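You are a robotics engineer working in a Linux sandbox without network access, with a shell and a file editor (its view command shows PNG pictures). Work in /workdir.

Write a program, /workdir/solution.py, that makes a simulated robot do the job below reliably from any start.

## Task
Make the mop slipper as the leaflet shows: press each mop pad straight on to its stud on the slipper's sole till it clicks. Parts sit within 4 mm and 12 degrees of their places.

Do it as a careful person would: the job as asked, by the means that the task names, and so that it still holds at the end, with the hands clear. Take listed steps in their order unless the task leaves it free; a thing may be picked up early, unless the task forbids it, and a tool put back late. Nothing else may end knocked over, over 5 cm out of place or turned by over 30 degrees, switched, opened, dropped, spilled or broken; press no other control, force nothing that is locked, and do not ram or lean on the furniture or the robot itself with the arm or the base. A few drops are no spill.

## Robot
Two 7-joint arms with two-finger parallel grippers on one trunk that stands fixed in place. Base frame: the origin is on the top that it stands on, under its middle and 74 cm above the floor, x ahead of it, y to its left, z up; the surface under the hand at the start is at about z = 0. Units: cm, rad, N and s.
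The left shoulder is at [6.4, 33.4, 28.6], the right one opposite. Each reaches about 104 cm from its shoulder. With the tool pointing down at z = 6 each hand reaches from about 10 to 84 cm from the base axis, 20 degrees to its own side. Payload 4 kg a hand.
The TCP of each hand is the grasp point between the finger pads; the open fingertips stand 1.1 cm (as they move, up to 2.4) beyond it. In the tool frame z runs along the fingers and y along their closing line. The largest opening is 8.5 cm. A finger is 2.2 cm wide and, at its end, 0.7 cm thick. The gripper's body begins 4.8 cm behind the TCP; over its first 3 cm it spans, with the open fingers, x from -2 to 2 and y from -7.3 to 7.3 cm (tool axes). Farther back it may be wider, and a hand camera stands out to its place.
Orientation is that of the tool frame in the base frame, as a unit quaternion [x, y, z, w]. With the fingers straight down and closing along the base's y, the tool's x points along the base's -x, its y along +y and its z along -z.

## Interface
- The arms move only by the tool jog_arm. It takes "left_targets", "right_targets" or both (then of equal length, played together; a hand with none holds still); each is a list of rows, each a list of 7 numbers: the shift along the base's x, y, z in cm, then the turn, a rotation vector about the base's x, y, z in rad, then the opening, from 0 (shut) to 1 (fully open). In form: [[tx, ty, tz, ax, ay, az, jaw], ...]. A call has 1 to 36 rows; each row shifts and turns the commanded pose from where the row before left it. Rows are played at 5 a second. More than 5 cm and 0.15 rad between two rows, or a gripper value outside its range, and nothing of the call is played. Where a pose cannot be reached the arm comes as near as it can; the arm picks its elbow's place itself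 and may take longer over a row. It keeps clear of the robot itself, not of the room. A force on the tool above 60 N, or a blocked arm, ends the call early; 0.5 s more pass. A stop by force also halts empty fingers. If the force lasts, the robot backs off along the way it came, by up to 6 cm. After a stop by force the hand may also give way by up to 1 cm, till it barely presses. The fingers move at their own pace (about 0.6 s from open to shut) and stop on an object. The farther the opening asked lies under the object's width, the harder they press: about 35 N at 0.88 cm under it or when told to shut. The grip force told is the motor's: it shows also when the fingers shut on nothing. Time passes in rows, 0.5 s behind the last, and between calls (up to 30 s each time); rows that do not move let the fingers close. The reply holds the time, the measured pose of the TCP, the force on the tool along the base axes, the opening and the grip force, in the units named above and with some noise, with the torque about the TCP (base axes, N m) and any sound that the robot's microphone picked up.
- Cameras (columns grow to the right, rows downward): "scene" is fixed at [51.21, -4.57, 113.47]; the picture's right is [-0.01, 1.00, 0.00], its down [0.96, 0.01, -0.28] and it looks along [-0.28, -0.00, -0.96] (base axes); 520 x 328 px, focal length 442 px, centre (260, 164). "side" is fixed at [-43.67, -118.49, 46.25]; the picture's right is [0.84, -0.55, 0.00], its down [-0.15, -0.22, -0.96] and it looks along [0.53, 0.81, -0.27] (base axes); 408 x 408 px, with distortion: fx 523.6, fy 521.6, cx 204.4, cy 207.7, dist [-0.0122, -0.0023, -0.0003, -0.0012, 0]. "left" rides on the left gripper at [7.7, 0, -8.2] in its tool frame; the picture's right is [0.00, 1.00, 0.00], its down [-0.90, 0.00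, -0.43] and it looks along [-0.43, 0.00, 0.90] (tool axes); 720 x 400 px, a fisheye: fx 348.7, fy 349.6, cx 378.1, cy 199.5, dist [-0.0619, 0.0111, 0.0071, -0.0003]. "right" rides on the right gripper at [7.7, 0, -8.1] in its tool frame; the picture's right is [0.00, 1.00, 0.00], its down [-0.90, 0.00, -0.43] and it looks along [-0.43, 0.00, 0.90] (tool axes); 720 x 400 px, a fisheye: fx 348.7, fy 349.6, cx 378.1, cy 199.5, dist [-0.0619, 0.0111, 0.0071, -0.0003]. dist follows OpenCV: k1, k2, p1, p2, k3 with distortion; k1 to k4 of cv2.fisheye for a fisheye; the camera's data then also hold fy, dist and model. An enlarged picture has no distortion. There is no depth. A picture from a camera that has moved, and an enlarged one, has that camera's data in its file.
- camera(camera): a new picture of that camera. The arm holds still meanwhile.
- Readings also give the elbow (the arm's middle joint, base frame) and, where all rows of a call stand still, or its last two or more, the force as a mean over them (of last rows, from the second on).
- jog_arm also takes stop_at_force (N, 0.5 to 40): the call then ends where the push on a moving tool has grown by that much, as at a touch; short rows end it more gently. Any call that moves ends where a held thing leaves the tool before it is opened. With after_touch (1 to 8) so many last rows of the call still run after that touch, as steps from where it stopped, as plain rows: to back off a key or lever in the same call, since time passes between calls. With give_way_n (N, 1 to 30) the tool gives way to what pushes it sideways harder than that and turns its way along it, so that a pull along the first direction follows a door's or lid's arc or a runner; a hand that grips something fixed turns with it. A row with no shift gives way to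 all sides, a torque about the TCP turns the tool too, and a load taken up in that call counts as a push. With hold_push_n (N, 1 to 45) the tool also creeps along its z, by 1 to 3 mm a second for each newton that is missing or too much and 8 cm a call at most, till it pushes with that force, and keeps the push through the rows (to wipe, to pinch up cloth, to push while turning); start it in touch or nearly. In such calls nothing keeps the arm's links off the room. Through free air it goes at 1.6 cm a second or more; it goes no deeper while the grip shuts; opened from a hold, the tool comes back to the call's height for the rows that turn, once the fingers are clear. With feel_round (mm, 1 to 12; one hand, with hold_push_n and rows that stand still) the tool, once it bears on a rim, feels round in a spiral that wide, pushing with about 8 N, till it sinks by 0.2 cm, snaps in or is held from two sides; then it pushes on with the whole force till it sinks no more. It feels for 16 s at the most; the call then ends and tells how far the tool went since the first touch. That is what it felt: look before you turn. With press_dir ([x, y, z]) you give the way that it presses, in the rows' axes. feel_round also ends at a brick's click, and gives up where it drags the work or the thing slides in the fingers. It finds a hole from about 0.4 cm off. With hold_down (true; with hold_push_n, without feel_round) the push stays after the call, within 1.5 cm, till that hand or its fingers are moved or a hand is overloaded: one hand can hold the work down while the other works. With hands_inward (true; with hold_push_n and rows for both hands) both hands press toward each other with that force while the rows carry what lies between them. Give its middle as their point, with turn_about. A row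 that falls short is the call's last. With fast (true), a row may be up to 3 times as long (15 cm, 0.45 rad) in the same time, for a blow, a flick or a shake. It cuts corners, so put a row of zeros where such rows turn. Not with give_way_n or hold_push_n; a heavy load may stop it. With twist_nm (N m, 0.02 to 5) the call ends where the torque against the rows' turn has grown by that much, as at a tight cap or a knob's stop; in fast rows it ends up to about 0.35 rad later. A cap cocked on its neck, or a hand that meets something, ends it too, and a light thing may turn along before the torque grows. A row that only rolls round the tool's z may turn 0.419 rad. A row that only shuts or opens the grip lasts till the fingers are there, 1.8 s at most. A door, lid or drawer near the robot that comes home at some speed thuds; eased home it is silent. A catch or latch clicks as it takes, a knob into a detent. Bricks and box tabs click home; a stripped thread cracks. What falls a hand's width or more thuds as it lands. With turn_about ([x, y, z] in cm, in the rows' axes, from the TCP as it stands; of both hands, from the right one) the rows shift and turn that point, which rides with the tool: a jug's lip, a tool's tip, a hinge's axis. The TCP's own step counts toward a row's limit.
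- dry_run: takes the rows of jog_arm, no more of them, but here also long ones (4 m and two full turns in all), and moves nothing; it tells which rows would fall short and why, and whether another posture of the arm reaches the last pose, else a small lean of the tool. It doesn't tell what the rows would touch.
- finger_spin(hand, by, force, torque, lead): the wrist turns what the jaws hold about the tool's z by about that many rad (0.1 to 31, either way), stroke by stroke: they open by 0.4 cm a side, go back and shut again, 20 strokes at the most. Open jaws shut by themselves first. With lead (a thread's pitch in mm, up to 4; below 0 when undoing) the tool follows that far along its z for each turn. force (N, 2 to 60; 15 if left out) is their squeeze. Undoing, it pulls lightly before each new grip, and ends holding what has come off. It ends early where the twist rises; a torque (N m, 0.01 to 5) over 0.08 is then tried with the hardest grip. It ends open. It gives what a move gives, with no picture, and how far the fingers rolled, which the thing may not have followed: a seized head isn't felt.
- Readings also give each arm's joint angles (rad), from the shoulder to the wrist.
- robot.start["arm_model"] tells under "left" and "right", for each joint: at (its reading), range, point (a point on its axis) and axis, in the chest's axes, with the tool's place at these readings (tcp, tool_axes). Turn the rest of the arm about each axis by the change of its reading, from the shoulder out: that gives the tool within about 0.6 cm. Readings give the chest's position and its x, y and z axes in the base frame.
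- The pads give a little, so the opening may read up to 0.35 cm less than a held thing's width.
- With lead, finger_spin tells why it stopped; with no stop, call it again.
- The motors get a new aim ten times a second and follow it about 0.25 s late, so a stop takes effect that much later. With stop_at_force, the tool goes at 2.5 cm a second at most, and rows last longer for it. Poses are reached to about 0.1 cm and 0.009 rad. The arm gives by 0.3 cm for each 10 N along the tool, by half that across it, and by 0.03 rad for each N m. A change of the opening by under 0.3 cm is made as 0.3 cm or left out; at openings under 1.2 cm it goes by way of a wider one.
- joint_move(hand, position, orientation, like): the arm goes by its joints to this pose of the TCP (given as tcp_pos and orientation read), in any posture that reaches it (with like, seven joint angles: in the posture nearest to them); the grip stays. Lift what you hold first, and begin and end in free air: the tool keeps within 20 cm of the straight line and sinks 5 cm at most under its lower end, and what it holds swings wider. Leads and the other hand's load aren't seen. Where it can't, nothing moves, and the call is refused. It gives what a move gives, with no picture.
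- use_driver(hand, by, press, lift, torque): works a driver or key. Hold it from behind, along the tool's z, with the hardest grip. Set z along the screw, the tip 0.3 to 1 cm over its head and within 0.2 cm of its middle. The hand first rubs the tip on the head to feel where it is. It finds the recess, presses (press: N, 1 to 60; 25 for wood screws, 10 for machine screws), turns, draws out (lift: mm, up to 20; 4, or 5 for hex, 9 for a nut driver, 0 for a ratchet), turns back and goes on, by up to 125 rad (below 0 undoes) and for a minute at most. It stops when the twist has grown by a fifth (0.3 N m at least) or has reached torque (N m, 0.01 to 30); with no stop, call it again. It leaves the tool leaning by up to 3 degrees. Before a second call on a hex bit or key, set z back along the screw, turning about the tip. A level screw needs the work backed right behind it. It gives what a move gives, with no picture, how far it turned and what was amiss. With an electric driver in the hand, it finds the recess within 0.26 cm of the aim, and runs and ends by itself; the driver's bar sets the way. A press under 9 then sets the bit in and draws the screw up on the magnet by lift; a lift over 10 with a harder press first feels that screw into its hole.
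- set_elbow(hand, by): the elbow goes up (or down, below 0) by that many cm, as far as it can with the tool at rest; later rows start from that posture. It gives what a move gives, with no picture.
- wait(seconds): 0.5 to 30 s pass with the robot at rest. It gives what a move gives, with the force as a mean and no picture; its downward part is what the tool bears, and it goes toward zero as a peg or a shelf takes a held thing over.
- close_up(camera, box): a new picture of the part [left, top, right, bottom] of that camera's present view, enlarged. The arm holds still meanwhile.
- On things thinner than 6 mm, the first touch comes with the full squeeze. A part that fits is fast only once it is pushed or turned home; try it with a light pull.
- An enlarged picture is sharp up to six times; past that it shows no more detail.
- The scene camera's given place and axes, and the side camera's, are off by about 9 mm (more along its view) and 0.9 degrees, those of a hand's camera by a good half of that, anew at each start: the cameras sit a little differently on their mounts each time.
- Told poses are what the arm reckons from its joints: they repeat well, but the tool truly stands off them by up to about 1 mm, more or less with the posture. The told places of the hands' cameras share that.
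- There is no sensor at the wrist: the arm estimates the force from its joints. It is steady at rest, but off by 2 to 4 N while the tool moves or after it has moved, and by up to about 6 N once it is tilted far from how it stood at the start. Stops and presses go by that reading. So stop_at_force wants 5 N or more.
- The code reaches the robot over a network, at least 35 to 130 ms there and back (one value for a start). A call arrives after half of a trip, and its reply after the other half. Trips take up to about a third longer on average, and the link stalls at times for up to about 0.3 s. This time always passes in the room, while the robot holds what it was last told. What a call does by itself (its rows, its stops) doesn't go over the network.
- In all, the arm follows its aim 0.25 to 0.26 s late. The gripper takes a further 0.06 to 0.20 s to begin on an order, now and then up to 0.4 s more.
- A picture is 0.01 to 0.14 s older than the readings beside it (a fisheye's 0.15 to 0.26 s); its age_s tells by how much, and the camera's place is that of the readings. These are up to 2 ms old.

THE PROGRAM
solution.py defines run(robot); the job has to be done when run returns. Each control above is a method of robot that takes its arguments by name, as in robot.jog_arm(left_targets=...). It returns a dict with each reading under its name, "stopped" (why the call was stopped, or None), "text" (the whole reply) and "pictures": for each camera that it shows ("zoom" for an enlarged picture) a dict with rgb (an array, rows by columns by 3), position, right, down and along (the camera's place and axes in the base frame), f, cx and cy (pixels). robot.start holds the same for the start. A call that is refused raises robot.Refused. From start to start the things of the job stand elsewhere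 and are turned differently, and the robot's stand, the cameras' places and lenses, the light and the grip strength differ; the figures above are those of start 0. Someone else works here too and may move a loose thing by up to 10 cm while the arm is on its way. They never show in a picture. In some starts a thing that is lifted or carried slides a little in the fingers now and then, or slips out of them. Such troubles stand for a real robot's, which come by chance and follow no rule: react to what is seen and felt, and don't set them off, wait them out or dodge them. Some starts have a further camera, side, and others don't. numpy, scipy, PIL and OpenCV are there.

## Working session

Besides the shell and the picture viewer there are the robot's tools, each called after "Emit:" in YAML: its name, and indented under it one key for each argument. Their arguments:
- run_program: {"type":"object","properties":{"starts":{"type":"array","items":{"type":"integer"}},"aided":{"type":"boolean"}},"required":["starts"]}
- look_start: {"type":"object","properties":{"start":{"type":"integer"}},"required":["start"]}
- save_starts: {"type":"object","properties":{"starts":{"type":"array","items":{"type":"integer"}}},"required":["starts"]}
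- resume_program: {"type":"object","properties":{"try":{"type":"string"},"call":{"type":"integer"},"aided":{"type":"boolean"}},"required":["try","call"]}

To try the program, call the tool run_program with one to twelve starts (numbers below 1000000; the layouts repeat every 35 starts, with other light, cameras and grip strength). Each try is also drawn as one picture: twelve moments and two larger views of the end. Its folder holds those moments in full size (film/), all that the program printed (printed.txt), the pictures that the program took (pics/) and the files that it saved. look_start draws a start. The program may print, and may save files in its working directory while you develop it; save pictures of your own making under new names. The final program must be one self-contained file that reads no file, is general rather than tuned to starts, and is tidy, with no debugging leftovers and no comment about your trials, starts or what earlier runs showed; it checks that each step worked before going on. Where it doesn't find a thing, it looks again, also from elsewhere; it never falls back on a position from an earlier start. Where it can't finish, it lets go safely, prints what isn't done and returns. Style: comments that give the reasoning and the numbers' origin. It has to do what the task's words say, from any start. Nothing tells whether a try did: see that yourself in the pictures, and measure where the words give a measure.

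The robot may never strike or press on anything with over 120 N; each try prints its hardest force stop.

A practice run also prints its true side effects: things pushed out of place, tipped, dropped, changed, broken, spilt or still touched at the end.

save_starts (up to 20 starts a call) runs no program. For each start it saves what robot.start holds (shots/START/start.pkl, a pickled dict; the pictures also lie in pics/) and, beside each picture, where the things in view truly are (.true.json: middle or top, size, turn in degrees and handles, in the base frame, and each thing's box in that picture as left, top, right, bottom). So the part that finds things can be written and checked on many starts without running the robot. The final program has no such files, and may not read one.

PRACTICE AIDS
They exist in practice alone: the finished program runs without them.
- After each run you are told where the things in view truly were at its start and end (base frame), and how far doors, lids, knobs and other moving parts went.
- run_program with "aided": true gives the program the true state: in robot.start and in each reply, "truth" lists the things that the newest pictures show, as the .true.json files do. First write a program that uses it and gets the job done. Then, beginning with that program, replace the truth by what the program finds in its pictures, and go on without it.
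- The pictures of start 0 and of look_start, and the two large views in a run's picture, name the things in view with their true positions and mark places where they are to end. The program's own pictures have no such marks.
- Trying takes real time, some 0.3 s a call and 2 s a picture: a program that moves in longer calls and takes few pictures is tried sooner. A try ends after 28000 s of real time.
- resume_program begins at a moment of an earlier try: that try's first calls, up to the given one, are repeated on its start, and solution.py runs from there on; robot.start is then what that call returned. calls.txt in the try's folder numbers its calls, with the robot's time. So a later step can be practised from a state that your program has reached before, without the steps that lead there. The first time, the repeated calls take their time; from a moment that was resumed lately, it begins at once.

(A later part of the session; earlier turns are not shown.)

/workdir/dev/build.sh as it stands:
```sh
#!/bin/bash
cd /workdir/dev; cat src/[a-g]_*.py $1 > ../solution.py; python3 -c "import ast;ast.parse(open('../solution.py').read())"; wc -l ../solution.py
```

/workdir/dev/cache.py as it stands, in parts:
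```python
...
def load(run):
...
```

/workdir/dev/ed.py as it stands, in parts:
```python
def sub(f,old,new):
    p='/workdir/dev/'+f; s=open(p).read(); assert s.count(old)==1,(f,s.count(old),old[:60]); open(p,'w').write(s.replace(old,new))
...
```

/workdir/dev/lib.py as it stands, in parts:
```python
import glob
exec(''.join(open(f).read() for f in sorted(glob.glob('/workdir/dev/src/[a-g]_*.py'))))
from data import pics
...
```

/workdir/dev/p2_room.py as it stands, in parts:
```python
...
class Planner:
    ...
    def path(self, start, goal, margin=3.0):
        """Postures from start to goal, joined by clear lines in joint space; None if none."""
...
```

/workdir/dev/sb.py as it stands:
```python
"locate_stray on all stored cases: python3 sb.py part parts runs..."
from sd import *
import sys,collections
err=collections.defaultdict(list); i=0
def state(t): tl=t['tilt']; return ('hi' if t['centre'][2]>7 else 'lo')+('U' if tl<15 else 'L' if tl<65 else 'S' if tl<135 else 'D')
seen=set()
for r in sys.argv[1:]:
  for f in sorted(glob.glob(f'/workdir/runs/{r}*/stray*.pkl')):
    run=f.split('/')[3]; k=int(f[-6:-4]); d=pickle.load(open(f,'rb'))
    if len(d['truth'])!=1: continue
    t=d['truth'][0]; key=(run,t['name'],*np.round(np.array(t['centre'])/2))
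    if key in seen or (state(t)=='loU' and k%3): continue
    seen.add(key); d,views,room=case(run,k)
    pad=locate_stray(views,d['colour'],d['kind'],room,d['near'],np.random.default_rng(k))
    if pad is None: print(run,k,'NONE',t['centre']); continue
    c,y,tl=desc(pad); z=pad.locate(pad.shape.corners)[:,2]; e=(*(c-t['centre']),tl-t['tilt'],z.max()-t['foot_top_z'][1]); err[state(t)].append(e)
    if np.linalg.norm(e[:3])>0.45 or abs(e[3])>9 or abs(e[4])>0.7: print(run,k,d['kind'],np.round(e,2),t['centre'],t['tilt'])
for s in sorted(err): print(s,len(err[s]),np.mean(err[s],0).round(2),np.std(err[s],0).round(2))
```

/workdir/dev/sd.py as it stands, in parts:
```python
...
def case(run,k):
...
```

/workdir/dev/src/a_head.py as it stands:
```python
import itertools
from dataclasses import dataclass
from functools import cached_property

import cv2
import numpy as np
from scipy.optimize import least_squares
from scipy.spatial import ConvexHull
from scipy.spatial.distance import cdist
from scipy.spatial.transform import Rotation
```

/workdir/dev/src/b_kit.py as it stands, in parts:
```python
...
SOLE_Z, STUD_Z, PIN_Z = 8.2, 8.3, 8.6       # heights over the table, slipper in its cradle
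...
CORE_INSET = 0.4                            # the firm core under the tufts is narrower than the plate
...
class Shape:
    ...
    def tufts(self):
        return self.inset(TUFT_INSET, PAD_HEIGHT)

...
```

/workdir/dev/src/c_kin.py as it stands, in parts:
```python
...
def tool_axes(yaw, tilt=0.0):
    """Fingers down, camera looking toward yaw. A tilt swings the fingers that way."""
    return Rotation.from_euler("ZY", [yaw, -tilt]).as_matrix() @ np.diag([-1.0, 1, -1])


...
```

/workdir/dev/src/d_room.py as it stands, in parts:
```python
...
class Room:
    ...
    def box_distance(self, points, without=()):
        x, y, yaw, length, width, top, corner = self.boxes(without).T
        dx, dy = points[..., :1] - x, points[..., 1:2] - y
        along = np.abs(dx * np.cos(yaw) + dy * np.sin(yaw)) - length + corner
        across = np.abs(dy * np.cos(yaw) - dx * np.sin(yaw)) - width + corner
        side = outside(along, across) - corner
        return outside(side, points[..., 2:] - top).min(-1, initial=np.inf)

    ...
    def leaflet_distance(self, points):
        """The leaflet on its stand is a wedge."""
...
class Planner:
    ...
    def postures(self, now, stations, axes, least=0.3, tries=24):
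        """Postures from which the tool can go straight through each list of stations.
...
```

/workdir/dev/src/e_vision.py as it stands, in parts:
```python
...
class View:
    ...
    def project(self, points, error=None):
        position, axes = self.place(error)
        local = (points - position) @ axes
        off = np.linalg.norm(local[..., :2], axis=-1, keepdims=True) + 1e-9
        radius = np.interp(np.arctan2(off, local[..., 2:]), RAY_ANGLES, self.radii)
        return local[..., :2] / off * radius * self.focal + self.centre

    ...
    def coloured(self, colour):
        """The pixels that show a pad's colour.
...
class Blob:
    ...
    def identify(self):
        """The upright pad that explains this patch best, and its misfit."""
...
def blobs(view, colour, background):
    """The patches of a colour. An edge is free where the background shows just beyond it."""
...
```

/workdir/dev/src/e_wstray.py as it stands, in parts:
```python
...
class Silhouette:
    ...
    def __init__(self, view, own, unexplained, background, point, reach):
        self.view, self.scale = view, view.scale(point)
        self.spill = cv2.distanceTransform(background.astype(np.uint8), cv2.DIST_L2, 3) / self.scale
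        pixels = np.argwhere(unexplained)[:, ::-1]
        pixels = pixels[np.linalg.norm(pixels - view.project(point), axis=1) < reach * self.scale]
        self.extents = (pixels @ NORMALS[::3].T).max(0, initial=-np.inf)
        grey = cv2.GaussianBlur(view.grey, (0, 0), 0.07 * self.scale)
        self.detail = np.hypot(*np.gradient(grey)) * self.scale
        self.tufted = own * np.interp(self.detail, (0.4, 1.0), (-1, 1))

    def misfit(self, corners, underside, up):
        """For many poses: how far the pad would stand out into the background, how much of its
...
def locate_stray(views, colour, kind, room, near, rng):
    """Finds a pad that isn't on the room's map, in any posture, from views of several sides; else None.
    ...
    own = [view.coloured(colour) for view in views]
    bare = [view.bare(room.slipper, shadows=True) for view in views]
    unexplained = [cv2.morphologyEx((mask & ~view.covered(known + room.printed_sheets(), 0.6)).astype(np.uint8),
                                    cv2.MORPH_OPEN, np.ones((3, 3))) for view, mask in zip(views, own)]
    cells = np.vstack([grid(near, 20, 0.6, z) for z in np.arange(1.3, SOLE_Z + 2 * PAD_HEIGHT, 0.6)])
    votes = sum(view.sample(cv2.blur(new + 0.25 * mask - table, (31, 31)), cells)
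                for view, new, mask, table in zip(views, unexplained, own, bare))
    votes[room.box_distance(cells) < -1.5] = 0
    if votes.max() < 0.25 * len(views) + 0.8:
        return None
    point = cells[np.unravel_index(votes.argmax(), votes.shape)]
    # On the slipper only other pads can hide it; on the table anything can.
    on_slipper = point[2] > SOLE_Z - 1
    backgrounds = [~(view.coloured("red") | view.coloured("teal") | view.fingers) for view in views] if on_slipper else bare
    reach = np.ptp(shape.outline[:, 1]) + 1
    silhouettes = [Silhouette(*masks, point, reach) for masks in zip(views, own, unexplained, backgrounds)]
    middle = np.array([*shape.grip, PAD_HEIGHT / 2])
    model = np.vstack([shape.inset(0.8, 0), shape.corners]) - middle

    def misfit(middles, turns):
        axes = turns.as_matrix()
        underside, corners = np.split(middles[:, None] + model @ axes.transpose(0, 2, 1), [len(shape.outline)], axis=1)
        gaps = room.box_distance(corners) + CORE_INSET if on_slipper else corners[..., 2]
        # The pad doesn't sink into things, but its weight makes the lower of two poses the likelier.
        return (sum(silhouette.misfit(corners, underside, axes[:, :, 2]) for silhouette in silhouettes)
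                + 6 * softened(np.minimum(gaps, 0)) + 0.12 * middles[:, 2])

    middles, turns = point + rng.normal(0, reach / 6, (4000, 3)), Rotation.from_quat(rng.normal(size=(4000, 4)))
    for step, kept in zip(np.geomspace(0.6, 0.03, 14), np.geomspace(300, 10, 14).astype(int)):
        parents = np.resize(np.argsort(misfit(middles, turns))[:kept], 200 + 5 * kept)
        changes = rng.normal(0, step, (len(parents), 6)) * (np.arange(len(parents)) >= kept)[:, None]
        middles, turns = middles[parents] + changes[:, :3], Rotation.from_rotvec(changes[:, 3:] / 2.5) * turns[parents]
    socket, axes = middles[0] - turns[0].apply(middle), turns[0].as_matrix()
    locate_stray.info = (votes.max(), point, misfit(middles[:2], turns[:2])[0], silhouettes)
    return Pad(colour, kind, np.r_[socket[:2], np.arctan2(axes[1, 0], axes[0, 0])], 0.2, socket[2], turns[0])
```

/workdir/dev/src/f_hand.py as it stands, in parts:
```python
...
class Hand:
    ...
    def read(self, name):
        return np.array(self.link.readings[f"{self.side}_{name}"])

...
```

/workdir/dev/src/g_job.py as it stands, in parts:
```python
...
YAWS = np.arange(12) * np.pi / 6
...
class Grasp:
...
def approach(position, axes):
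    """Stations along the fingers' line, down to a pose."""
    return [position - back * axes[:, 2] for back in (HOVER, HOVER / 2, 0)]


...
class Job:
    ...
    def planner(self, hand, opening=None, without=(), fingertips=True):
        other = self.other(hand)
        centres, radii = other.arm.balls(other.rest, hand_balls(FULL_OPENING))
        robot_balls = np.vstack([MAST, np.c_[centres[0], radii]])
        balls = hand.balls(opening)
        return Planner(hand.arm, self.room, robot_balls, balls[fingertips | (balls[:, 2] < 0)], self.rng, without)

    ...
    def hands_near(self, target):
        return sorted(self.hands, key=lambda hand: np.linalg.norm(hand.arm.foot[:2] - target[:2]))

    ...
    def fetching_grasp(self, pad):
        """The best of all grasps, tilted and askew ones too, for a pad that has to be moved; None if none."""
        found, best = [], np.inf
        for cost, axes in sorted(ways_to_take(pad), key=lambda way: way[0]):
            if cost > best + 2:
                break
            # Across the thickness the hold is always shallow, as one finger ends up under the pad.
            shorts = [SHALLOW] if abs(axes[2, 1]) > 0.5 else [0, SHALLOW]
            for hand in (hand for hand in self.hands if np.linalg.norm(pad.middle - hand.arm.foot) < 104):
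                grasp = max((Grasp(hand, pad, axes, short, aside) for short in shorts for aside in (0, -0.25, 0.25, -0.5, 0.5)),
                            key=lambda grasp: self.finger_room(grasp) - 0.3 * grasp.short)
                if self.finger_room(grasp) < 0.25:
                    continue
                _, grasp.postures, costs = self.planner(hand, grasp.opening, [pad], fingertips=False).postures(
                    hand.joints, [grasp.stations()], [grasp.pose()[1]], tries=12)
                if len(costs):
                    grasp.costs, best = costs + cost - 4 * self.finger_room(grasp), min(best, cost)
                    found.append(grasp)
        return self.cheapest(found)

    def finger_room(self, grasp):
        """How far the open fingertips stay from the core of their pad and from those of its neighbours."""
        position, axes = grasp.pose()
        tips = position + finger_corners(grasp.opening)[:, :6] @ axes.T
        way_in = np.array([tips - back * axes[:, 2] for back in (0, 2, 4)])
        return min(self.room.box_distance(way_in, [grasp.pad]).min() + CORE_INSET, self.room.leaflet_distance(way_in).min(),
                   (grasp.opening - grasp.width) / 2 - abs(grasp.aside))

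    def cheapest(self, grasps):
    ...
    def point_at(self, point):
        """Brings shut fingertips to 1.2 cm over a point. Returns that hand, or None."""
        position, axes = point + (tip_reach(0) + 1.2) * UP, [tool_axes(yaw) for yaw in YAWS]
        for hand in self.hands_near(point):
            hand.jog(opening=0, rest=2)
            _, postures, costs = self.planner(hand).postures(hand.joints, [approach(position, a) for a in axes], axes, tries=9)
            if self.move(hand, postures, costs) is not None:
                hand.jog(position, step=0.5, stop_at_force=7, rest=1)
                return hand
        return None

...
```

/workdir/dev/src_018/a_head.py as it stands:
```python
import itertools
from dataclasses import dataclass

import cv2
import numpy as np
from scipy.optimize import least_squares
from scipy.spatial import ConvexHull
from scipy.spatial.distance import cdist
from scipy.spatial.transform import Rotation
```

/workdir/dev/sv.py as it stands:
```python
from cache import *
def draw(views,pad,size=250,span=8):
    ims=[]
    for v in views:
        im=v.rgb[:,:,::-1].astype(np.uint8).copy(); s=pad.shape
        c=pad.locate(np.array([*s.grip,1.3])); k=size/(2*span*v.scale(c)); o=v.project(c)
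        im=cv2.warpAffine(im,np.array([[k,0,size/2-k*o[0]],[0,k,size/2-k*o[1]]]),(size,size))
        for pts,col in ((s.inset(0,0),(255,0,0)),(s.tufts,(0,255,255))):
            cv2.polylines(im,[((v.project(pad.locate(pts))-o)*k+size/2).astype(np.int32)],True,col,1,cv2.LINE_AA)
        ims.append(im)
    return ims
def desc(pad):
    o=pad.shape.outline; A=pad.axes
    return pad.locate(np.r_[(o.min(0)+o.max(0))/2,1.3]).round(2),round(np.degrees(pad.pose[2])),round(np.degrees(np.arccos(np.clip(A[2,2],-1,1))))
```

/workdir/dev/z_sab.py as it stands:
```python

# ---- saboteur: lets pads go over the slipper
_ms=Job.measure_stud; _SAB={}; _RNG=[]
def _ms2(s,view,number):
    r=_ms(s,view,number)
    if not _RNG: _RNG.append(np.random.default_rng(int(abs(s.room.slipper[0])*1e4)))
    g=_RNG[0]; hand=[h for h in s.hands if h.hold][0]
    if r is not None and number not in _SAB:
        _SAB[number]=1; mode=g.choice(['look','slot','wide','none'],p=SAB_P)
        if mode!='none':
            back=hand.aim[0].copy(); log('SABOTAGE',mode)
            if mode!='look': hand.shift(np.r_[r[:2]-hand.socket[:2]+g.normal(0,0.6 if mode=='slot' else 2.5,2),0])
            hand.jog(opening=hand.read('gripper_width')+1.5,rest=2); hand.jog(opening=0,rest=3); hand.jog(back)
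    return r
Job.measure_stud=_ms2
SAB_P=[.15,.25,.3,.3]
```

```bash
cd /workdir/dev; cat ed.py; cat t6.py; cat sm.py; cat rs.sh; ./build.sh z_debug.py; time (seq 0 34 | OMP_NUM_THREADS=1 xargs -P 4 -n 9 python3 t6.py) 2>&1 | tail -60
```

```text
def sub(f,old,new):
    p='/workdir/dev/'+f; s=open(p).read(); assert s.count(old)==1,(f,s.count(old),old[:60]); open(p,'w').write(s.replace(old,new))
def between(f,a,b,new):
    p='/workdir/dev/'+f; s=open(p).read(); assert s.count(a)==1,(f,s.count(a),a); i=s.index(a); j=s.index(b,i+1) if b else len(s); open(p,'w').write(s[:i]+new+s[j:])
from lib import *
import sys
class R: Refused=KeyError
def job_for(s):
    r=R(); r.start=pickle.load(open(f'../shots/{s}/start.pkl','rb')); J=Job(r); T,S=truth_of(s)
    L=min([t for t in T if t['name']=='leaflet'],key=lambda t:np.linalg.norm(t['centre'][:2]-S[:2])); L=np.array([*L['centre'][:2],np.radians(L['yaw'])]); L[:2]=placed(L,[0,-9.65])
    for h in J.hands:
        _,q,c=J.planner(h).postures(h.joints,[[(12,h.outward*68,46)]]*3,[tool_axes(h.outward*y) for y in (.4,1.4,2.4)]); q=q[[np.argmin(c+travel(h.joints,q))]]
        h.rest=q[0]; J.link.readings[h.side+'_joint angles']=q[0]
    J.room.leaflet=L; J.place_slipper(S)
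    for p in true_pads(T):
        if all(np.linalg.norm(p.pose[:2]-o.pose[:2])>2 for o in J.room.pads): J.room.pads.append(p); J.room.visited.append(p.pose[:2])
    return J
if __name__=='__main__':
  for s in map(int,sys.argv[1:]):
    J=job_for(s); out=[]; t0=time.time()
    for n,slot in enumerate(SLOTS):
        P=J.pads_for(slot); g=J.mounting_grasp(P,n) or next(filter(None,map(J.fetching_grasp,P)),None)
        if g is None: out.append('NONE:%s@%s'%(slot.kind,P[0].pose.round(1))); pad=P[0]
        else:
            pad=g.pad; out.append(g.hand.side[0] if g.for_mounting else '%s(%s %.0f t%.2f c%.1f)'%(g.hand.side[0].upper(),slot.kind[:2],np.degrees(np.arccos(abs(g.axes[0,1]))),np.arccos(-g.axes[2,2]),g.costs.min()))
        J.room.pads.remove(pad); J.room.seated[n]=pad; J.place_slipper(J.room.slipper)
    print(s,' '.join(out),'%.0fs'%(time.time()-t0),flush=True)
"one line per run"
import re,sys,glob,collections
for d in sorted(glob.glob(f'/workdir/runs/{sys.argv[1]}_*'),key=lambda d:int(d.split('start')[1])):
    T=open(d+'/log.txt').read(); c=lambda p:len(re.findall(p,T))
    sl=[float(x) for x in re.findall(r'< slide ([\d.]+)',T)]
    F=[eval(x)[2] for x in re.findall(r'F (\[[^\]]*\])[^\n]*heard: snap',T)]
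    print(d.split('/')[-1],'snap',c('heard[^\n]*snap'),'pop',c('heard[^\n]*pop'),'thud',c('heard[^\n]*thud'),'left',c('\n[^\n]*held thing left'),'miss',c('< press False'),'slides',[s for s in sl if s>.1],'sightF',c('< sight False'),'takeF',c('< take False'),'stray',c('< STRAY'),'drag',c('> drag'),'unmeasured',c('measure_pad None'),'setdown',c('> set_down'),'search',c('> search'),'refused',c('REFUSED'),'nostud',c('measure_stud None'),'Fmax',max(F,default=0),'after',re.findall(r'AFTER PRESS foot ([\d.]+)\n[^\n]*\n *< slide ([\d.]+)',T),open(d+'/printed.txt').read().strip()[:80])
#!/bin/bash
# rescue story of a run
grep -E "> try_pad|SABOT|STRAY|fetching_grasp|take False|sight False|> drag|heard|Error|measure_stud None|measure_pad None|missing_pads \(.|press False|held thing left" /workdir/runs/$1/log.txt | sed -E 's/^ +//; s/^#([0-9]+) .*(heard[^]]*)\].*/#\1 \2/; s/^#([0-9]+) .*held thing left.*/#\1 LEFT/; s/\([-0-9. ]+ ([-0-9]+)\.[0-9]\) b0.20/y\1/; s/fetching_grasp G\[(.)[^]]*\] TILT [0-9]+/fetch \1/; s/, \(, [, ]*\)//; s/, /,/g' | grep -v "heard: snap.$" | cut -c1-${2:-150}
1734 ../solution.py
27 l r l l r r r l l 6s
18 l R(lo 0 t0.84 c1.0) l l r r l r r 8s
9 R(he 0 t0.28 c-1.6) L(lo 0 t1.12 c2.1) r r r r l r r 10s
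0 R(he 0 t0.28 c-2.8) L(lo 0 t0.28 c-0.6) r l l l l R(sq 90 t0.28 c-2.5) r 10s
28 r l r r l l l r l 5s
19 l R(lo 0 t0.28 c-0.7) l l l r l l l 7s
1 l l l l r r l l R(to 0 t0.28 c-2.8) 7s
29 r r l l r r L(sq 90 t0.56 c-1.9) l r 9s
10 l l l r r r r L(sq 23 t0.56 c1.5) l 12s
20 r l r r l r r R(sq 0 t0.56 c-1.9) r 8s
2 l r r l r l R(sq 90 t0.28 c-2.8) r r 8s
30 L(he 0 t0.28 c-2.4) l r r r l l l l 7s
11 l l r r r l l l r 6s
21 l l r r l r R(sq 90 t0.28 c-2.8) r L(to 0 t0.56 c-0.6) 10s
3 l L(lo 0 t0.28 c-1.1) l r l l r L(sq 0 t0.28 c-2.8) l 10s
12 l l l r l r l L(sq 0 t0.56 c-1.9) r 9s
31 L(he 0 t0.00 c-3.6) l l r l r l L(sq 0 t0.28 c-2.7) l 9s
22 l L(lo 0 t0.56 c-1.6) l l r l r L(sq 90 t0.28 c-2.6) r 10s
32 r L(lo 0 t0.28 c-0.9) l r r r R(sq 90 t0.56 c-1.9) l r 9s
4 l R(lo 0 t0.28 c-2.6) r r r R(sq 90 t0.56 c-1.9) L(sq 0 t0.56 c-1.9) l r 11s
13 l r l L(sq 90 t0.28 c2.9) R(sq 90 t0.28 c-2.8) l l L(sq 90 t0.28 c-2.8) r 13s
23 l l l r l l L(sq 0 t0.28 c-2.8) r r 8s
33 l r l r r l r l r 6s
5 L(he 23 t0.56 c1.2) l l r l r l l l 9s
34 r r r r r r l r l 5s
24 l L(lo 0 t0.84 c0.7) l l r l l l l 8s
6 r l l r r l L(sq 90 t0.28 c-2.8) r l 6s
25 l l l l l l l l r 4s
14 R(he 0 t0.28 c-2.6) r l r r l L(sq 90 t0.28 c-1.5) R(sq 90 t0.28 c-2.8) R(to 23 t0.56 c2.9) 13s
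7 r l l r l r r R(sq 0 t0.28 c-2.6) l 5s
26 l L(lo 0 t0.28 c-2.5) l r r r r l R(to 0 t0.28 c-2.3) 5s
15 l l r l l l r r l 4s
8 l l l l l r r l l 3s
16 r l l l r r r r r 3s
17 l L(lo 0 t0.28 c-1.2) l l l l R(sq 90 t0.00 c-3.6) L(sq 90 t0.56 c-1.9) l 3s
real	1m14.016s
user	2m22.449s
sys	0m0.669s
```

```bash
cd /workdir/dev; awk 'length>120{print FILENAME":"FNR": "length}' src/*.py; python3 - <<'E'
import ast,glob,re,collections
src=''.join(open(f).read() for f in sorted(glob.glob('src/[a-g]_*.py')))
t=ast.parse(src)
names=collections.Counter(re.findall(r'[A-Za-z_]\w*',re.sub(r'#.*','',src)))
for n in ast.walk(t):
    if isinstance(n,(ast.FunctionDef,ast.ClassDef)) and names[n.name]<2: print('unused',n.name)
    if isinstance(n,ast.Name) and isinstance(n.ctx,ast.Store) and names[n.id]<2: print('unused',n.id)
    if isinstance(n,ast.Attribute) and isinstance(n.ctx,ast.Store) and names[n.attr]<2: print('unused attr',n.attr)
# unused locals/args
for f in ast.walk(t):
    if isinstance(f,ast.FunctionDef):
        st={n.id for n in ast.walk(f) if isinstance(n,ast.Name) and isinstance(n.ctx,ast.Store)}|{a.arg for a in f.args.args}
        ld={n.id for n in ast.walk(f) if isinstance(n,ast.Name) and isinstance(n.ctx,ast.Load)}
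        if st-ld-{'_','self'}: print(f.name,st-ld-{'_','self'})
E
grep -n "info\|detail" st.py sb.py sd.py sv.py ev.py | head
```

```text
src/e_wstray.py:57: 124
src/g_job.py:313: 128
src/g_job.py:329: 124
src/g_job.py:506: 127
unused __str__
unused attr info
```

```bash
cd /workdir/dev; cp -r src src_021; python3 - <<'E'
from ed import *
sub('src/a_head.py','import itertools\n','''"""Makes the mop slipper: presses the nine pads on to their studs in the leaflet's order.

The slipper is found by its pattern of studs, and each hand's camera is calibrated on that pattern.
A pad is measured in the fingers before it is lifted, and its stud just before it is pressed on, as
the socket finds the pin only from 0.2 cm off. It counts as on when the microphone hears it snap.
A pad that no hand can take upright, or that slides or falls, is first stood on a free place of the
table and taken anew. The arms' ways are planned round the slipper, the pads, the leaflet and the robot.

Units are cm, rad and N.
"""
import itertools
''')
sub('src/e_wstray.py','    locate_stray.info = (votes.max(), point, misfit(middles[:2], turns[:2])[0], silhouettes)\n','')
sub('src/e_wstray.py','''    on_slipper = point[2] > SOLE_Z - 1
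    backgrounds = [~(view.coloured("red") | view.coloured("teal") | view.fingers) for view in views] if on_slipper else bare
''','''    on_slipper, backgrounds = point[2] > SOLE_Z - 1, bare
    if on_slipper:
        backgrounds = [~(view.coloured("red") | view.coloured("teal") | view.fingers) for view in views]
''')
sub('src/e_wstray.py','''        self.detail = np.hypot(*np.gradient(grey)) * self.scale
        self.tufted = own * np.interp(self.detail, (0.4, 1.0), (-1, 1))
''','''        # Log(grey) changes by under 0.4 a cm on the smooth plate, and by over 1 on the tufts.
        self.tufted = own * np.interp(np.hypot(*np.gradient(grey)) * self.scale, (0.4, 1.0), (-1, 1))
''')
sub('src/e_wstray.py','''    if votes.max() < 0.25 * len(views) + 0.8:
''','''    if votes.max() < 0.25 * len(views) + 0.8:       # a known pad gets just 0.25 from each view
''')
sub('src/g_job.py','''                grasp = max((Grasp(hand, pad, axes, short, aside) for short in shorts for aside in (0, -0.25, 0.25, -0.5, 0.5)),
                            key=lambda grasp: self.finger_room(grasp) - 0.3 * grasp.short)
''','''                grasps = [Grasp(hand, pad, axes, short, aside) for short in shorts for aside in (0, -.25, .25, -.5, .5)]
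                grasp = max(grasps, key=lambda grasp: self.finger_room(grasp) - 0.3 * grasp.short)
''')
sub('src/g_job.py','''        return min(self.room.box_distance(way_in, [grasp.pad]).min() + CORE_INSET, self.room.leaflet_distance(way_in).min(),
                   (grasp.opening - grasp.width) / 2 - abs(grasp.aside))
''','''        return min((grasp.opening - grasp.width) / 2 - abs(grasp.aside), self.room.leaflet_distance(way_in).min(),
                   self.room.box_distance(way_in, [grasp.pad]).min() + CORE_INSET)
''')
sub('src/g_job.py','''            _, postures, costs = self.planner(hand).postures(hand.joints, [approach(position, a) for a in axes], axes, tries=9)
''','''            _, postures, costs = self.planner(hand).postures(hand.joints, stations, axes, tries=9)
''')
sub('src/g_job.py','''[tool_axes(yaw) for yaw in YAWS]
        for hand in self.hands_near(point):
''','''[tool_axes(yaw) for yaw in YAWS]
        stations = [approach(position, a) for a in axes]
        for hand in self.hands_near(point):
''')
E
awk 'length>120{print FILENAME":"FNR": "length}' src/*.py; ./build.sh "z_debug.py z_sab.py"; cd /tmp && python3 -c "
import sys; sys.path.insert(0,'/workdir'); import solution; print('ok')"
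```

```text
1761 ../solution.py
ok
```

Emit:
run_program:
  starts: [20]
  aided: true

```text
start 20: the program ran to its end; ended at 1019 s after 535 calls; force stops 0; side effects: none; picture: runs/022_start20/film.png
truly, at the start (base frame, cm): teal heel mop pad middle [25.1, 20.8, 1.3], turned -15.0 degrees; red long mop pad middle [35.2, 10.5, 1.3], turned -80.0 degrees; teal square mop pad middle [38.8, -66.1, 1.3], turned 161.0 degrees; red square mop pad middle [17.3, -4.0, 1.3], turned 65.0 degrees; red square mop pad middle [36.6, -50.3, 1.3], turned -26.0 degrees; teal square mop pad middle [11.3, 3.4, 1.3], turned 148.0 degrees; teal square mop pad middle [10.7, -61.8, 1.3], turned 29.0 degrees; red square mop pad middle [15.9, -47.3, 1.3], turned -116.0 degrees; red toe mop pad middle [42.1, -41.7, 1.3], turned -85.0 degrees; leaflet middle [58.7, -11.9, 13.3], turned -81.0 degrees; studded slipper middle [31.1, -20.0, 4.9], turned -88.0 degrees
truly, at the end (base frame, cm): teal heel mop pad middle [30.5, -8.8, 9.5], turned -88.0 degrees; red long mop pad middle [30.7, -13.5, 9.6], turned -81.0 degrees; teal square mop pad middle [38.8, -66.1, 1.3], turned 161.0 degrees; red square mop pad middle [17.3, -4.0, 1.3], turned 65.0 degrees; red square mop pad middle [36.6, -50.3, 1.3], turned -26.0 degrees; teal square mop pad middle [11.3, 3.4, 1.3], turned 148.0 degrees; teal square mop pad middle [10.7, -61.8, 1.3], turned 29.0 degrees; red square mop pad middle [15.9, -47.3, 1.3], turned -116.0 degrees; red toe mop pad middle [42.1, -41.7, 1.3], turned -85.0 degrees
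Stopped: the red long pad for the stud at (-6.75, 0) wasn't found
Not done: the red long pad for the stud at (-6.75, 0)
Not done: the teal square pad for the stud at (-2.25, 2.25)
Not done: the red square pad for the stud at (-2.25, -2.25)
Not done: the red square pad for the stud at (2.25, 2.25)
Not done: the teal square pad for the stud at (2.25, -2.25)
Not done: the teal square pad for the stud at (6.75, 2.25)
Not done: the red square pad for the stud at (6.75, -2.25)
Not done: the red toe pad for the stud at (10.8, 0.49)
```

```bash
cd /workdir/dev; ./rs.sh 022_start20 200; grep -n "SABOT" ../runs/022_start20/log.txt; awk '/SABOT/{c++} c>=1' ../runs/022_start20/log.txt | grep -v note_pads | cut -c1-220 | awk '/> search/{exit} {print}' | tail -90
```

```text
> try_pad  0
SABOTAGE wide
< STRAY 1 4 teal heel y-100 MID [28.2,-11.5,8.7] TILT 52 None TRUE [([28.0,-11.4,9.7],-88.0,6)]
< fetching_grasp None 
> drag  teal heel y-100 MID [28.2,-11.5,8.7] TILT 52
< STRAY 2 4 teal heel y-89 MID [28.1,-11.7,9.6] TILT 5 None TRUE [([28.1,-11.7,9.7],-88.0,6)]
< fetch r y[1.0,-0.0,0.0] z[0.0,0.0,-1.0] s0.0 a0.0 FETCH c-3.3] 
< STRAY 3 4 teal heel y-60 MID [23.9,5.3,1.3] TILT 0 None TRUE [([23.9,5.3,1.3],-60.0,0)]
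< fetch l y[-1.0,0.0,0.0] z[0.0,0.0,-1.0] s0.0 a0.0 FETCH c-3.6] 
> try_pad  0
> try_pad  1
SABOTAGE slot
< STRAY 4 4 red long y98 MID [30.7,-13.5,9.6] TILT 1 None TRUE [([30.7,-13.5,9.6],-83.0,0)]
< fetching_grasp None 
> drag  red long y98 MID [30.7,-13.5,9.6] TILT 1
< STRAY 5 4 red long y-83 MID [30.6,-13.5,9.6] TILT 2 None TRUE [([30.7,-13.5,9.6],-84.0,0)]
< fetching_grasp None 
> drag  red long y-83 MID [30.6,-13.5,9.6] TILT 2
< STRAY 6 4 red long y-83 MID [30.7,-13.5,9.6] TILT 2 None TRUE [([30.7,-13.5,9.6],-84.0,0)]
< fetching_grasp None 
> drag  red long y-83 MID [30.7,-13.5,9.6] TILT 2
< STRAY 7 4 red long y-83 MID [30.7,-13.5,9.6] TILT 2 None TRUE [([30.7,-13.5,9.6],-84.0,0)]
< fetching_grasp None 
> drag  red long y-83 MID [30.7,-13.5,9.6] TILT 2
< STRAY 8 4 red long y-82 MID [30.6,-13.5,9.6] TILT 2 None TRUE [([30.7,-13.5,9.6],-83.0,0)]
< fetching_grasp None 
> drag  red long y-82 MID [30.6,-13.5,9.6] TILT 2
< STRAY 9 4 red long y-80 MID [30.7,-13.4,9.6] TILT 3 None TRUE [([30.7,-13.5,9.6],-81.0,0)]
< fetching_grasp None 
> drag  red long y-80 MID [30.7,-13.4,9.6] TILT 3
< STRAY 10 4 red long y99 MID [30.6,-13.4,9.6] TILT 3 None TRUE [([30.7,-13.5,9.6],-81.0,0)]
< fetching_grasp None 
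> drag  red long y99 MID [30.6,-13.4,9.6] TILT 3
< STRAY 11 4 red long y99 MID [30.7,-13.4,9.6] TILT 2 None TRUE [([30.7,-13.5,9.6],-81.0,0)]
< fetching_grasp None 
> drag  red long y99 MID [30.7,-13.4,9.6] TILT 2
< STRAY 12 4 red long y-81 MID [30.6,-13.5,9.6] TILT 4 None TRUE [([30.7,-13.5,9.6],-81.0,0)]
< fetching_grasp None 
> drag  red long y-81 MID [30.6,-13.5,9.6] TILT 4
< STRAY 13 4 red long y99 MID [30.7,-13.4,9.6] TILT 3 None TRUE [([30.7,-13.5,9.6],-81.0,0)]
< fetching_grasp None 
> drag  red long y99 MID [30.7,-13.4,9.6] TILT 3
> try_pad  1
114:    SABOTAGE wide
284:    SABOTAGE slot
    #356 joi r 660.9 [25.4, -13.44, 25.06] F [0.3, -1.5, 1.0] w 0.0 31.0  
    #357 jog r 662.7 [25.46, -13.46, 25.1] F [0.6, -1.2, 0.5] w 8.51 0.1  
    #358 jog r 663.8 [25.46, -13.45, 25.11] F [0.5, -1.2, 0.5] w 8.51 0.0  
    #359 close_up right  [('red long', [30.7, -13.5, 9.6], -81.0, 0)]
    #360 joi r 669.4 [30.66, -8.2, 25.12] F [-0.4, 0.7, 1.6] w 8.51 0.2  
    #361 jog r 670.7 [30.66, -8.21, 25.11] F [-0.5, 0.7, 1.6] w 8.51 0.0  
    #362 jog r 671.7 [30.66, -8.21, 25.11] F [-0.4, 0.6, 1.6] w 8.51 0.1  
    #363 close_up right  [('red long', [30.7, -13.5, 9.6], -81.0, 0)]
    #364 joi r 676.3 [35.87, -13.44, 25.06] F [0.6, -0.2, -0.8] w 8.51 0.0  
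    #365 jog r 677.5 [35.87, -13.43, 25.05] F [0.5, -0.1, -0.9] w 8.51 0.0  
    #366 jog r 678.5 [35.87, -13.43, 25.05] F [0.5, -0.1, -0.9] w 8.51 0.0  
    #367 close_up right  [('red long', [30.7, -13.5, 9.6], -81.0, 0)]
    #368 joi r 684.1 [30.65, -18.64, 25.07] F [-0.4, -1.5, 0.4] w 8.51 0.2  
    #369 jog r 685.3 [30.67, -18.65, 25.05] F [-0.4, -1.5, 0.5] w 8.51 0.2  
    #370 jog r 686.3 [30.67, -18.64, 25.06] F [-0.5, -1.5, 0.4] w 8.51 0.0  
    #371 close_up right  [('red long', [30.7, -13.5, 9.6], -81.0, 0)]
    < STRAY 11 4 red long (30.66 -13.47 99.4) b0.20 MID [30.7, -13.4, 9.6] TILT 2 None TRUE [([30.7, -13.5, 9.6], -81.0, 0)]
    < fetching_grasp None 
    > drag  red long (30.66 -13.47 99.4) b0.20 MID [30.7, -13.4, 9.6] TILT 2
      > point_at  [30.65, -13.42, 10.9]
        #372 jog r 689.3 [30.67, -18.64, 25.05] F [-0.4, -1.6, 0.4] w 0.0 29.9  
        #373 joi r 690.6 [30.74, -13.37, 23.45] F [-0.6, -0.3, 0.5] w 0.0 29.8  
        #374 jog r 695.0 [30.69, -13.44, 14.45] F [-0.7, -1.9, 0.2] w 0.0 29.9  
      < point_at right 
      #375 jog r 698.2 [30.67, -13.46, 13.34] F [-0.8, -0.7, 1.2] w 0.0 30.2 ["stopped in row 13 (right hand): the force on the tool changed by as much as was asked; the commanded pose now lies on the row's line, as far 
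      #376 jog r 699.1 [30.7, -13.43, 13.33] F [-0.8, -1.3, 5.8] w 0.0 28.5  
      #377 jog r 700.9 [30.82, -14.44, 13.29] F [-0.2, 1.8, 3.9] w 0.0 28.9  
      #378 jog r 703.5 [30.75, -14.61, 22.47] F [0.0, -1.9, -1.6] w 0.0 30.0  
    < drag None 
    #379 joi r 704.7 [30.64, -18.68, 25.11] F [0.3, -0.3, 0.6] w 0.0 30.0  
    #380 jog r 706.5 [30.65, -18.65, 25.09] F [0.3, -0.1, 0.4] w 8.51 0.1  
    #381 jog r 707.5 [30.65, -18.65, 25.09] F [0.2, 0.0, 0.4] w 8.51 0.1  
    #382 close_up right  [('red long', [30.7, -13.5, 9.6], -81.0, 0)]
    #383 joi r 712.6 [35.9, -13.39, 25.1] F [-0.1, -1.2, 0.7] w 8.51 0.0  
    #384 jog r 713.8 [35.91, -13.41, 25.1] F [-0.1, -1.1, 0.8] w 8.51 0.1  
    #385 jog r 714.8 [35.9, -13.41, 25.1] F [-0.1, -1.1, 0.8] w 8.51 0.1  
    #386 close_up right  [('red long', [30.7, -13.5, 9.6], -81.0, 0)]
    #387 joi r 719.5 [30.7, -8.24, 25.06] F [-0.5, -1.8, -1.0] w 8.51 0.0  
    #388 jog r 720.7 [30.7, -8.25, 25.06] F [-0.4, -1.8, -1.0] w 8.51 0.1  
    #389 jog r 721.7 [30.7, -8.25, 25.06] F [-0.5, -1.8, -1.1] w 8.51 0.0  
    #390 close_up right  [('red long', [30.7, -13.5, 9.6], -81.0, 0)]
    #391 joi r 727.7 [25.53, -13.41, 25.1] F [0.8, 0.2, 0.1] w 8.51 0.0  
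    #392 jog r 729.0 [25.53, -13.41, 25.1] F [0.8, 0.1, 0.2] w 8.51 0.1  
    #393 jog r 730.0 [25.53, -13.41, 25.1] F [0.7, 0.1, 0.2] w 8.51 0.2  
    #394 close_up right  [('red long', [30.7, -13.5, 9.6], -81.0, 0)]
    < STRAY 12 4 red long (30.66 -13.57 -81.1) b0.20 MID [30.6, -13.5, 9.6] TILT 4 None TRUE [([30.7, -13.5, 9.6], -81.0, 0)]
    < fetching_grasp None 
    > drag  red long (30.66 -13.57 -81.1) b0.20 MID [30.6, -13.5, 9.6] TILT 4
      > point_at  [30.64, -13.49, 10.92]
        #395 jog r 733.6 [25.53, -13.41, 25.1] F [0.8, 0.1, 0.1] w 0.0 31.5  
        #396 joi r 735.0 [30.71, -13.44, 23.49] F [-1.1, -0.1, 0.0] w 0.0 32.0  
        #397 jog r 739.7 [30.64, -13.49, 14.54] F [-0.5, -1.5, 0.8] w 0.0 31.2  
      < point_at right 
      #398 jog r 743.4 [30.7, -13.44, 13.32] F [0.1, -0.4, 1.9] w 0.0 29.2 ["stopped in row 15 (right hand): the force on the tool changed by as much as was asked; the commanded pose now lies on the row's line, as far al
      #399 jog r 744.2 [30.73, -13.42, 13.31] F [-0.3, -0.8, 6.8] w 0.0 28.7  
      #400 jog r 746.0 [30.82, -14.42, 13.33] F [0.9, 1.5, 4.6] w 0.0 31.8  
      #401 jog r 748.6 [30.73, -14.65, 22.49] F [-2.4, -1.3, 0.8] w 0.0 30.9  
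    < drag None 
    #402 joi r 750.0 [25.46, -13.52, 25.04] F [0.2, -0.9, 0.1] w 0.0 31.7  
    #403 jog r 751.8 [25.49, -13.5, 25.06] F [-0.3, 0.0, -0.4] w 8.51 0.0  
    #404 jog r 752.8 [25.49, -13.5, 25.06] F [-0.2, 0.0, -0.5] w 8.51 0.1  
    #405 close_up right  [('red long', [30.7, -13.5, 9.6], -81.0, 0)]
    #406 joi r 758.7 [30.69, -8.29, 25.06] F [-0.6, 0.1, 0.3] w 8.51 0.0  
    #407 jog r 759.9 [30.69, -8.29, 25.07] F [-0.7, 0.1, 0.4] w 8.51 0.1  
    #408 jog r 760.9 [30.69, -8.3, 25.07] F [-0.7, 0.1, 0.4] w 8.51 0.2  
    #409 close_up right  [('red long', [30.7, -13.5, 9.6], -81.0, 0)]
    #410 joi r 765.1 [35.86, -13.46, 25.04] F [-1.9, -0.1, 0.1] w 8.51 0.0  
    #411 jog r 766.4 [35.86, -13.44, 25.07] F [-1.8, -0.2, 0.2] w 8.51 0.1  
    #412 jog r 767.4 [35.86, -13.44, 25.06] F [-1.8, -0.2, 0.2] w 8.51 0.0  
    #413 close_up right  [('red long', [30.7, -13.5, 9.6], -81.0, 0)]
    #414 joi r 773.0 [30.65, -18.7, 25.05] F [-1.5, -0.2, 0.2] w 8.51 0.0  
    #415 jog r 774.2 [30.67, -18.7, 25.05] F [-1.5, -0.2, 0.2] w 8.51 0.1  
    #416 jog r 775.3 [30.67, -18.7, 25.06] F [-1.5, -0.3, 0.1] w 8.51 0.1  
    #417 close_up right  [('red long', [30.7, -13.5, 9.6], -81.0, 0)]
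    < STRAY 13 4 red long (30.69 -13.50 99.9) b0.20 MID [30.7, -13.4, 9.6] TILT 3 None TRUE [([30.7, -13.5, 9.6], -81.0, 0)]
    < fetching_grasp None 
    > drag  red long (30.69 -13.50 99.9) b0.20 MID [30.7, -13.4, 9.6] TILT 3
      > point_at  [30.68, -13.44, 10.89]
        #418 jog r 778.5 [30.66, -18.69, 25.05] F [-1.5, 0.0, 1.0] w 0.0 31.4  
        #419 joi r 779.8 [30.75, -13.38, 23.44] F [-1.8, -1.4, 0.7] w 0.0 31.0  
        #420 jog r 784.4 [30.71, -13.45, 14.51] F [-0.8, -0.7, 1.8] w 0.0 31.3  
      < point_at right 
      #421 jog r 788.2 [30.72, -13.4, 13.34] F [-1.8, -2.3, 1.3] w 0.0 29.1 ["stopped in row 16 (right hand): the force on the tool changed by as much as was asked; the commanded pose now lies on the row's line, as far a
      #422 jog r 789.0 [30.72, -13.37, 13.33] F [-1.5, -2.6, 5.4] w 0.0 28.6  
      #423 jog r 790.8 [30.83, -14.48, 13.3] F [-1.0, 2.8, 4.3] w 0.0 29.3  
      #424 jog r 793.4 [30.74, -14.66, 22.47] F [-1.3, -1.7, -0.9] w 0.0 31.4  
    < drag None 
  < rescue None 
< try_pad None 
> try_pad  1
```

```bash
cd /workdir/dev; cat sb.py sd.py cache.py lib.py | head -90
```

```text
"locate_stray on all stored cases: python3 sb.py part parts runs..."
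from sd import *
import sys,collections
err=collections.defaultdict(list); i=0
def state(t): tl=t['tilt']; return ('hi' if t['centre'][2]>7 else 'lo')+('U' if tl<15 else 'L' if tl<65 else 'S' if tl<135 else 'D')
seen=set()
for r in sys.argv[1:]:
  for f in sorted(glob.glob(f'/workdir/runs/{r}*/stray*.pkl')):
    run=f.split('/')[3]; k=int(f[-6:-4]); d=pickle.load(open(f,'rb'))
    if len(d['truth'])!=1: continue
    t=d['truth'][0]; key=(run,t['name'],*np.round(np.array(t['centre'])/2))
    if key in seen or (state(t)=='loU' and k%3): continue
    seen.add(key); d,views,room=case(run,k)
    pad=locate_stray(views,d['colour'],d['kind'],room,d['near'],np.random.default_rng(k))
    if pad is None: print(run,k,'NONE',t['centre']); continue
    c,y,tl=desc(pad); z=pad.locate(pad.shape.corners)[:,2]; e=(*(c-t['centre']),tl-t['tilt'],z.max()-t['foot_top_z'][1]); err[state(t)].append(e)
    if np.linalg.norm(e[:3])>0.45 or abs(e[3])>9 or abs(e[4])>0.7: print(run,k,d['kind'],np.round(e,2),t['centre'],t['tilt'])
for s in sorted(err): print(s,len(err[s]),np.mean(err[s],0).round(2),np.std(err[s],0).round(2))
"replay of stored stray cases"
from sv import *
from t6 import job_for
_EV={}
def case(run,k):
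    if run not in _EV:
        L=open(f'/workdir/runs/{run}/log.txt').read(); ns=[int(x) for x in re.findall(r'#(\d+) (?:close_up|camera) ',L)]
        F=sorted([f for f in glob.glob(f'/workdir/runs/{run}/pics/*.png') if not f.split('/')[-1].startswith('000')],key=lambda f:int(f.split('/')[-1].split('_')[0]))
        _EV[run]=ns,F
    ns,F=_EV[run]; d=pickle.load(open(f'/workdir/runs/{run}/stray{k:02d}.pkl','rb'))
    assert len(ns)==len(F),(len(ns),len(F))
    fs=[f for n,f in zip(ns,F) if n<=d['n']][-d['nv']:]; views=[]
    for f,(er,tb),fg in zip(fs,d['cams'],d['fingers']):
        p=json.load(open(f[:-4]+'.json')); p['rgb']=cv2.imread(f)[:,:,::-1]; c=Camera('x'); c.error,c.table=er,tb
        v=View(p,c); v.fingers=np.unpackbits(fg).reshape(v.grey.shape)>0; views.append(v)
    room=Room([]); room.slipper,room.leaflet=d['slipper'],d['leaflet']; room.pads=[Pad(*p) for p in d['pads']]; room.seated={k:Pad(*p) for k,p in d['seated'].items()}
    return d,views,room
def job_with(s,room):
    J=job_for(s%35); J.room.pads,J.room.seated,J.room.slipper,J.room.leaflet=room.pads,room.seated,room.slipper,room.leaflet
    for h in J.hands: h.camera.calibrated=True
    return J
from ev import *
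import os
def load(run):
    E,L=events(run); f=f'/tmp/cal_{run}.pkl'
    if not os.path.exists(f):
        cams,S,pose=recal(E)
        pickle.dump(({k:c.error for k,c in cams.items()},pose),open(f,'wb'))
    er,pose=pickle.load(open(f,'rb')); cams={k:Camera(k) for k in er}
    for k in er: cams[k].error=er[k]
    for e in E:
        e['view']=lambda e=e: View(e['pic'],cams[e['side']])
        if cams[e['side']].table is None and (e['side']=='scene' or 'model' in e['pic']): e['view']().bare(pose)
    return E,L,cams,pose
import glob
exec(''.join(open(f).read() for f in sorted(glob.glob('/workdir/dev/src/[a-g]_*.py'))))
from data import pics
from truth import things
from mont import mont
import pickle,time,json
def truth_of(s):
    T=things(s); sl=[t for t in T if 'slipper' in t['name']][0]
    return T,np.array([*sl['centre'][:2],np.radians(sl['yaw'])])
def true_pads(T):
    out=[]
    for t in T:
        if 'mop pad' in t['name']:
            c,k=t['name'].split()[:2]; o=SHAPES[k].outline; pose=np.array([*t['centre'][:2],np.radians(t['yaw'])])
            out.append(Pad(c,k,np.r_[placed(pose,-(o.min(0)+o.max(0))/2),pose[2]]))
    return out
def survey_views(s):
    CAL=pickle.load(open('/workdir/dev/cal11.pkl','rb')); P=pics(f'/workdir/runs/011_start{s}')
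    cams={h:Camera(h) for h in ('left','right','scene')}; cams['left'].error,cams['right'].error,sides=CAL[s]
    return [View(P[0],cams['scene'])]+[View(p,cams[h]) for p,h in zip(P[2:],sides) if 'model' in p]
STARTS=[101,107,109,114,117,118,122,125,126,134,137,139]
```

```bash
cd /workdir/dev; cat > t14.py <<'E'
from sd import *
seen=set()
for f in sorted(glob.glob('/workdir/runs/02[01]*/stray*.pkl')):
    run=f.split('/')[3]; k=int(f[-6:-4]); d=pickle.load(open(f,'rb'))
    if len(d['truth'])!=1: continue
    t=d['truth'][0]
    if t['centre'][2]>7 or t['tilt']<15: continue
    key=(run,t['name'],*np.round(np.array(t['centre'])/2))
    if key in seen: continue
    seen.add(key); d,views,room=case(run,k); out=[]
    for v in views:
        bare=v.bare(room.slipper,True); px=v.project(np.array(t['centre']))
        b=min(blobs(v,d['colour'],bare),key=lambda b:np.linalg.norm(b.pixels.mean(0)-px),default=None)
        if b is None or np.linalg.norm(b.pixels.mean(0)-px)>60: out.append('-'); continue
        p,m=b.identify(); out.append('%s %.1f f%.1f'%(p.kind[:2],m,b.free.mean()))
    print(run,k,d['kind'],t['tilt'],out)
E
python3 t14.py
```

```text
020_start8 2 long 180 ['lo 0.8 f0.9', 'lo 0.6 f1.0', 'lo 0.7 f1.0', 'lo 0.8 f1.0']
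020_start8 3 long 180 ['lo 0.9 f1.0', 'lo 0.9 f1.0', 'lo 0.7 f1.0', 'lo 0.7 f1.0']
020_start8 4 long 180 ['lo 0.9 f1.0', 'lo 0.7 f0.8', 'lo 0.7 f1.0', 'lo 0.9 f1.0']
020_start8 5 long 180 ['lo 0.8 f0.5', 'lo 0.6 f1.0', 'lo 0.7 f1.0', 'lo 0.6 f1.0']
020_start8 6 long 180 ['lo 0.7 f1.0', 'lo 1.4 f0.8', 'lo 0.7 f1.0', 'lo 1.1 f1.0']
020_start8 7 long 180 ['lo 0.8 f1.0', 'lo 1.0 f0.9', 'lo 0.7 f1.0', 'lo 0.9 f1.0']
020_start8 11 long 180 ['lo 0.9 f0.6', 'lo 0.9 f0.7', 'lo 0.8 f0.8']
020_start8 19 square 101 ['sq 1.2 f1.0', 'sq 1.8 f1.0', 'sq 1.2 f1.0', 'sq 2.2 f1.0']
021_start16 3 square 180 ['sq 0.8 f1.0', 'sq 0.6 f0.5', 'sq 0.8 f0.5', 'sq 0.7 f0.7']
021_start16 4 square 101 ['sq 0.6 f1.0', 'sq 0.6 f1.0', 'sq 1.0 f1.0', 'sq 1.7 f1.0']
021_start25 12 square 101 ['sq 1.0 f0.8', 'sq 2.0 f1.0', 'sq 0.5 f1.0', 'sq 2.3 f1.0']
021_start27 2 heel 180 ['he 0.7 f1.0', 'he 0.8 f1.0', 'he 0.8 f1.0', 'he 0.8 f1.0']
021_start27 13 square 101 ['sq 1.3 f1.0', 'sq 1.7 f1.0', 'sq 0.7 f0.8', 'sq 1.3 f1.0']
021_start28 1 heel 101 ['he 5.3 f0.8', 'he 1.7 f1.0', 'he 2.6 f0.7', 'he 1.9 f0.8']
021_start28 43 heel 101 ['he 2.9 f1.0', 'he 2.1 f1.0', 'he 2.5 f1.0', 'he 1.5 f1.0']
021_start28 45 long 180 ['lo 0.6 f0.4', 'lo 0.8 f0.8', 'lo 0.9 f0.8', 'lo 0.7 f0.7']
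021_start28 47 long 180 ['lo 1.1 f0.9', 'lo 0.9 f1.0', 'lo 0.7 f1.0', 'lo 0.7 f1.0']
021_start28 48 long 180 ['lo 0.7 f1.0', 'lo 0.8 f1.0', 'lo 0.7 f1.0']
021_start28 55 long 180 ['lo 0.6 f1.0', 'lo 0.7 f1.0', 'lo 0.6 f1.0', 'lo 0.9 f1.0']
021_start28 56 long 180 ['lo 1.1 f0.9', 'lo 0.8 f1.0', 'lo 0.7 f1.0', 'lo 0.7 f1.0']
021_start28 58 square 101 ['sq 1.0 f1.0', 'sq 1.7 f1.0', 'sq 1.6 f1.0', 'sq 1.2 f1.0']
021_start33 3 long 101 ['lo 1.8 f1.0', 'lo 1.8 f1.0', 'lo 0.7 f0.8', 'lo 1.1 f0.8']
021_start33 4 long 101 ['lo 1.4 f1.0', 'lo 1.1 f1.0', 'lo 0.5 f1.0', 'lo 1.0 f1.0']
021_start33 7 square 101 ['sq 1.0 f0.5', 'sq 0.7 f1.0', 'sq 1.6 f0.6', 'sq 1.2 f1.0']
```

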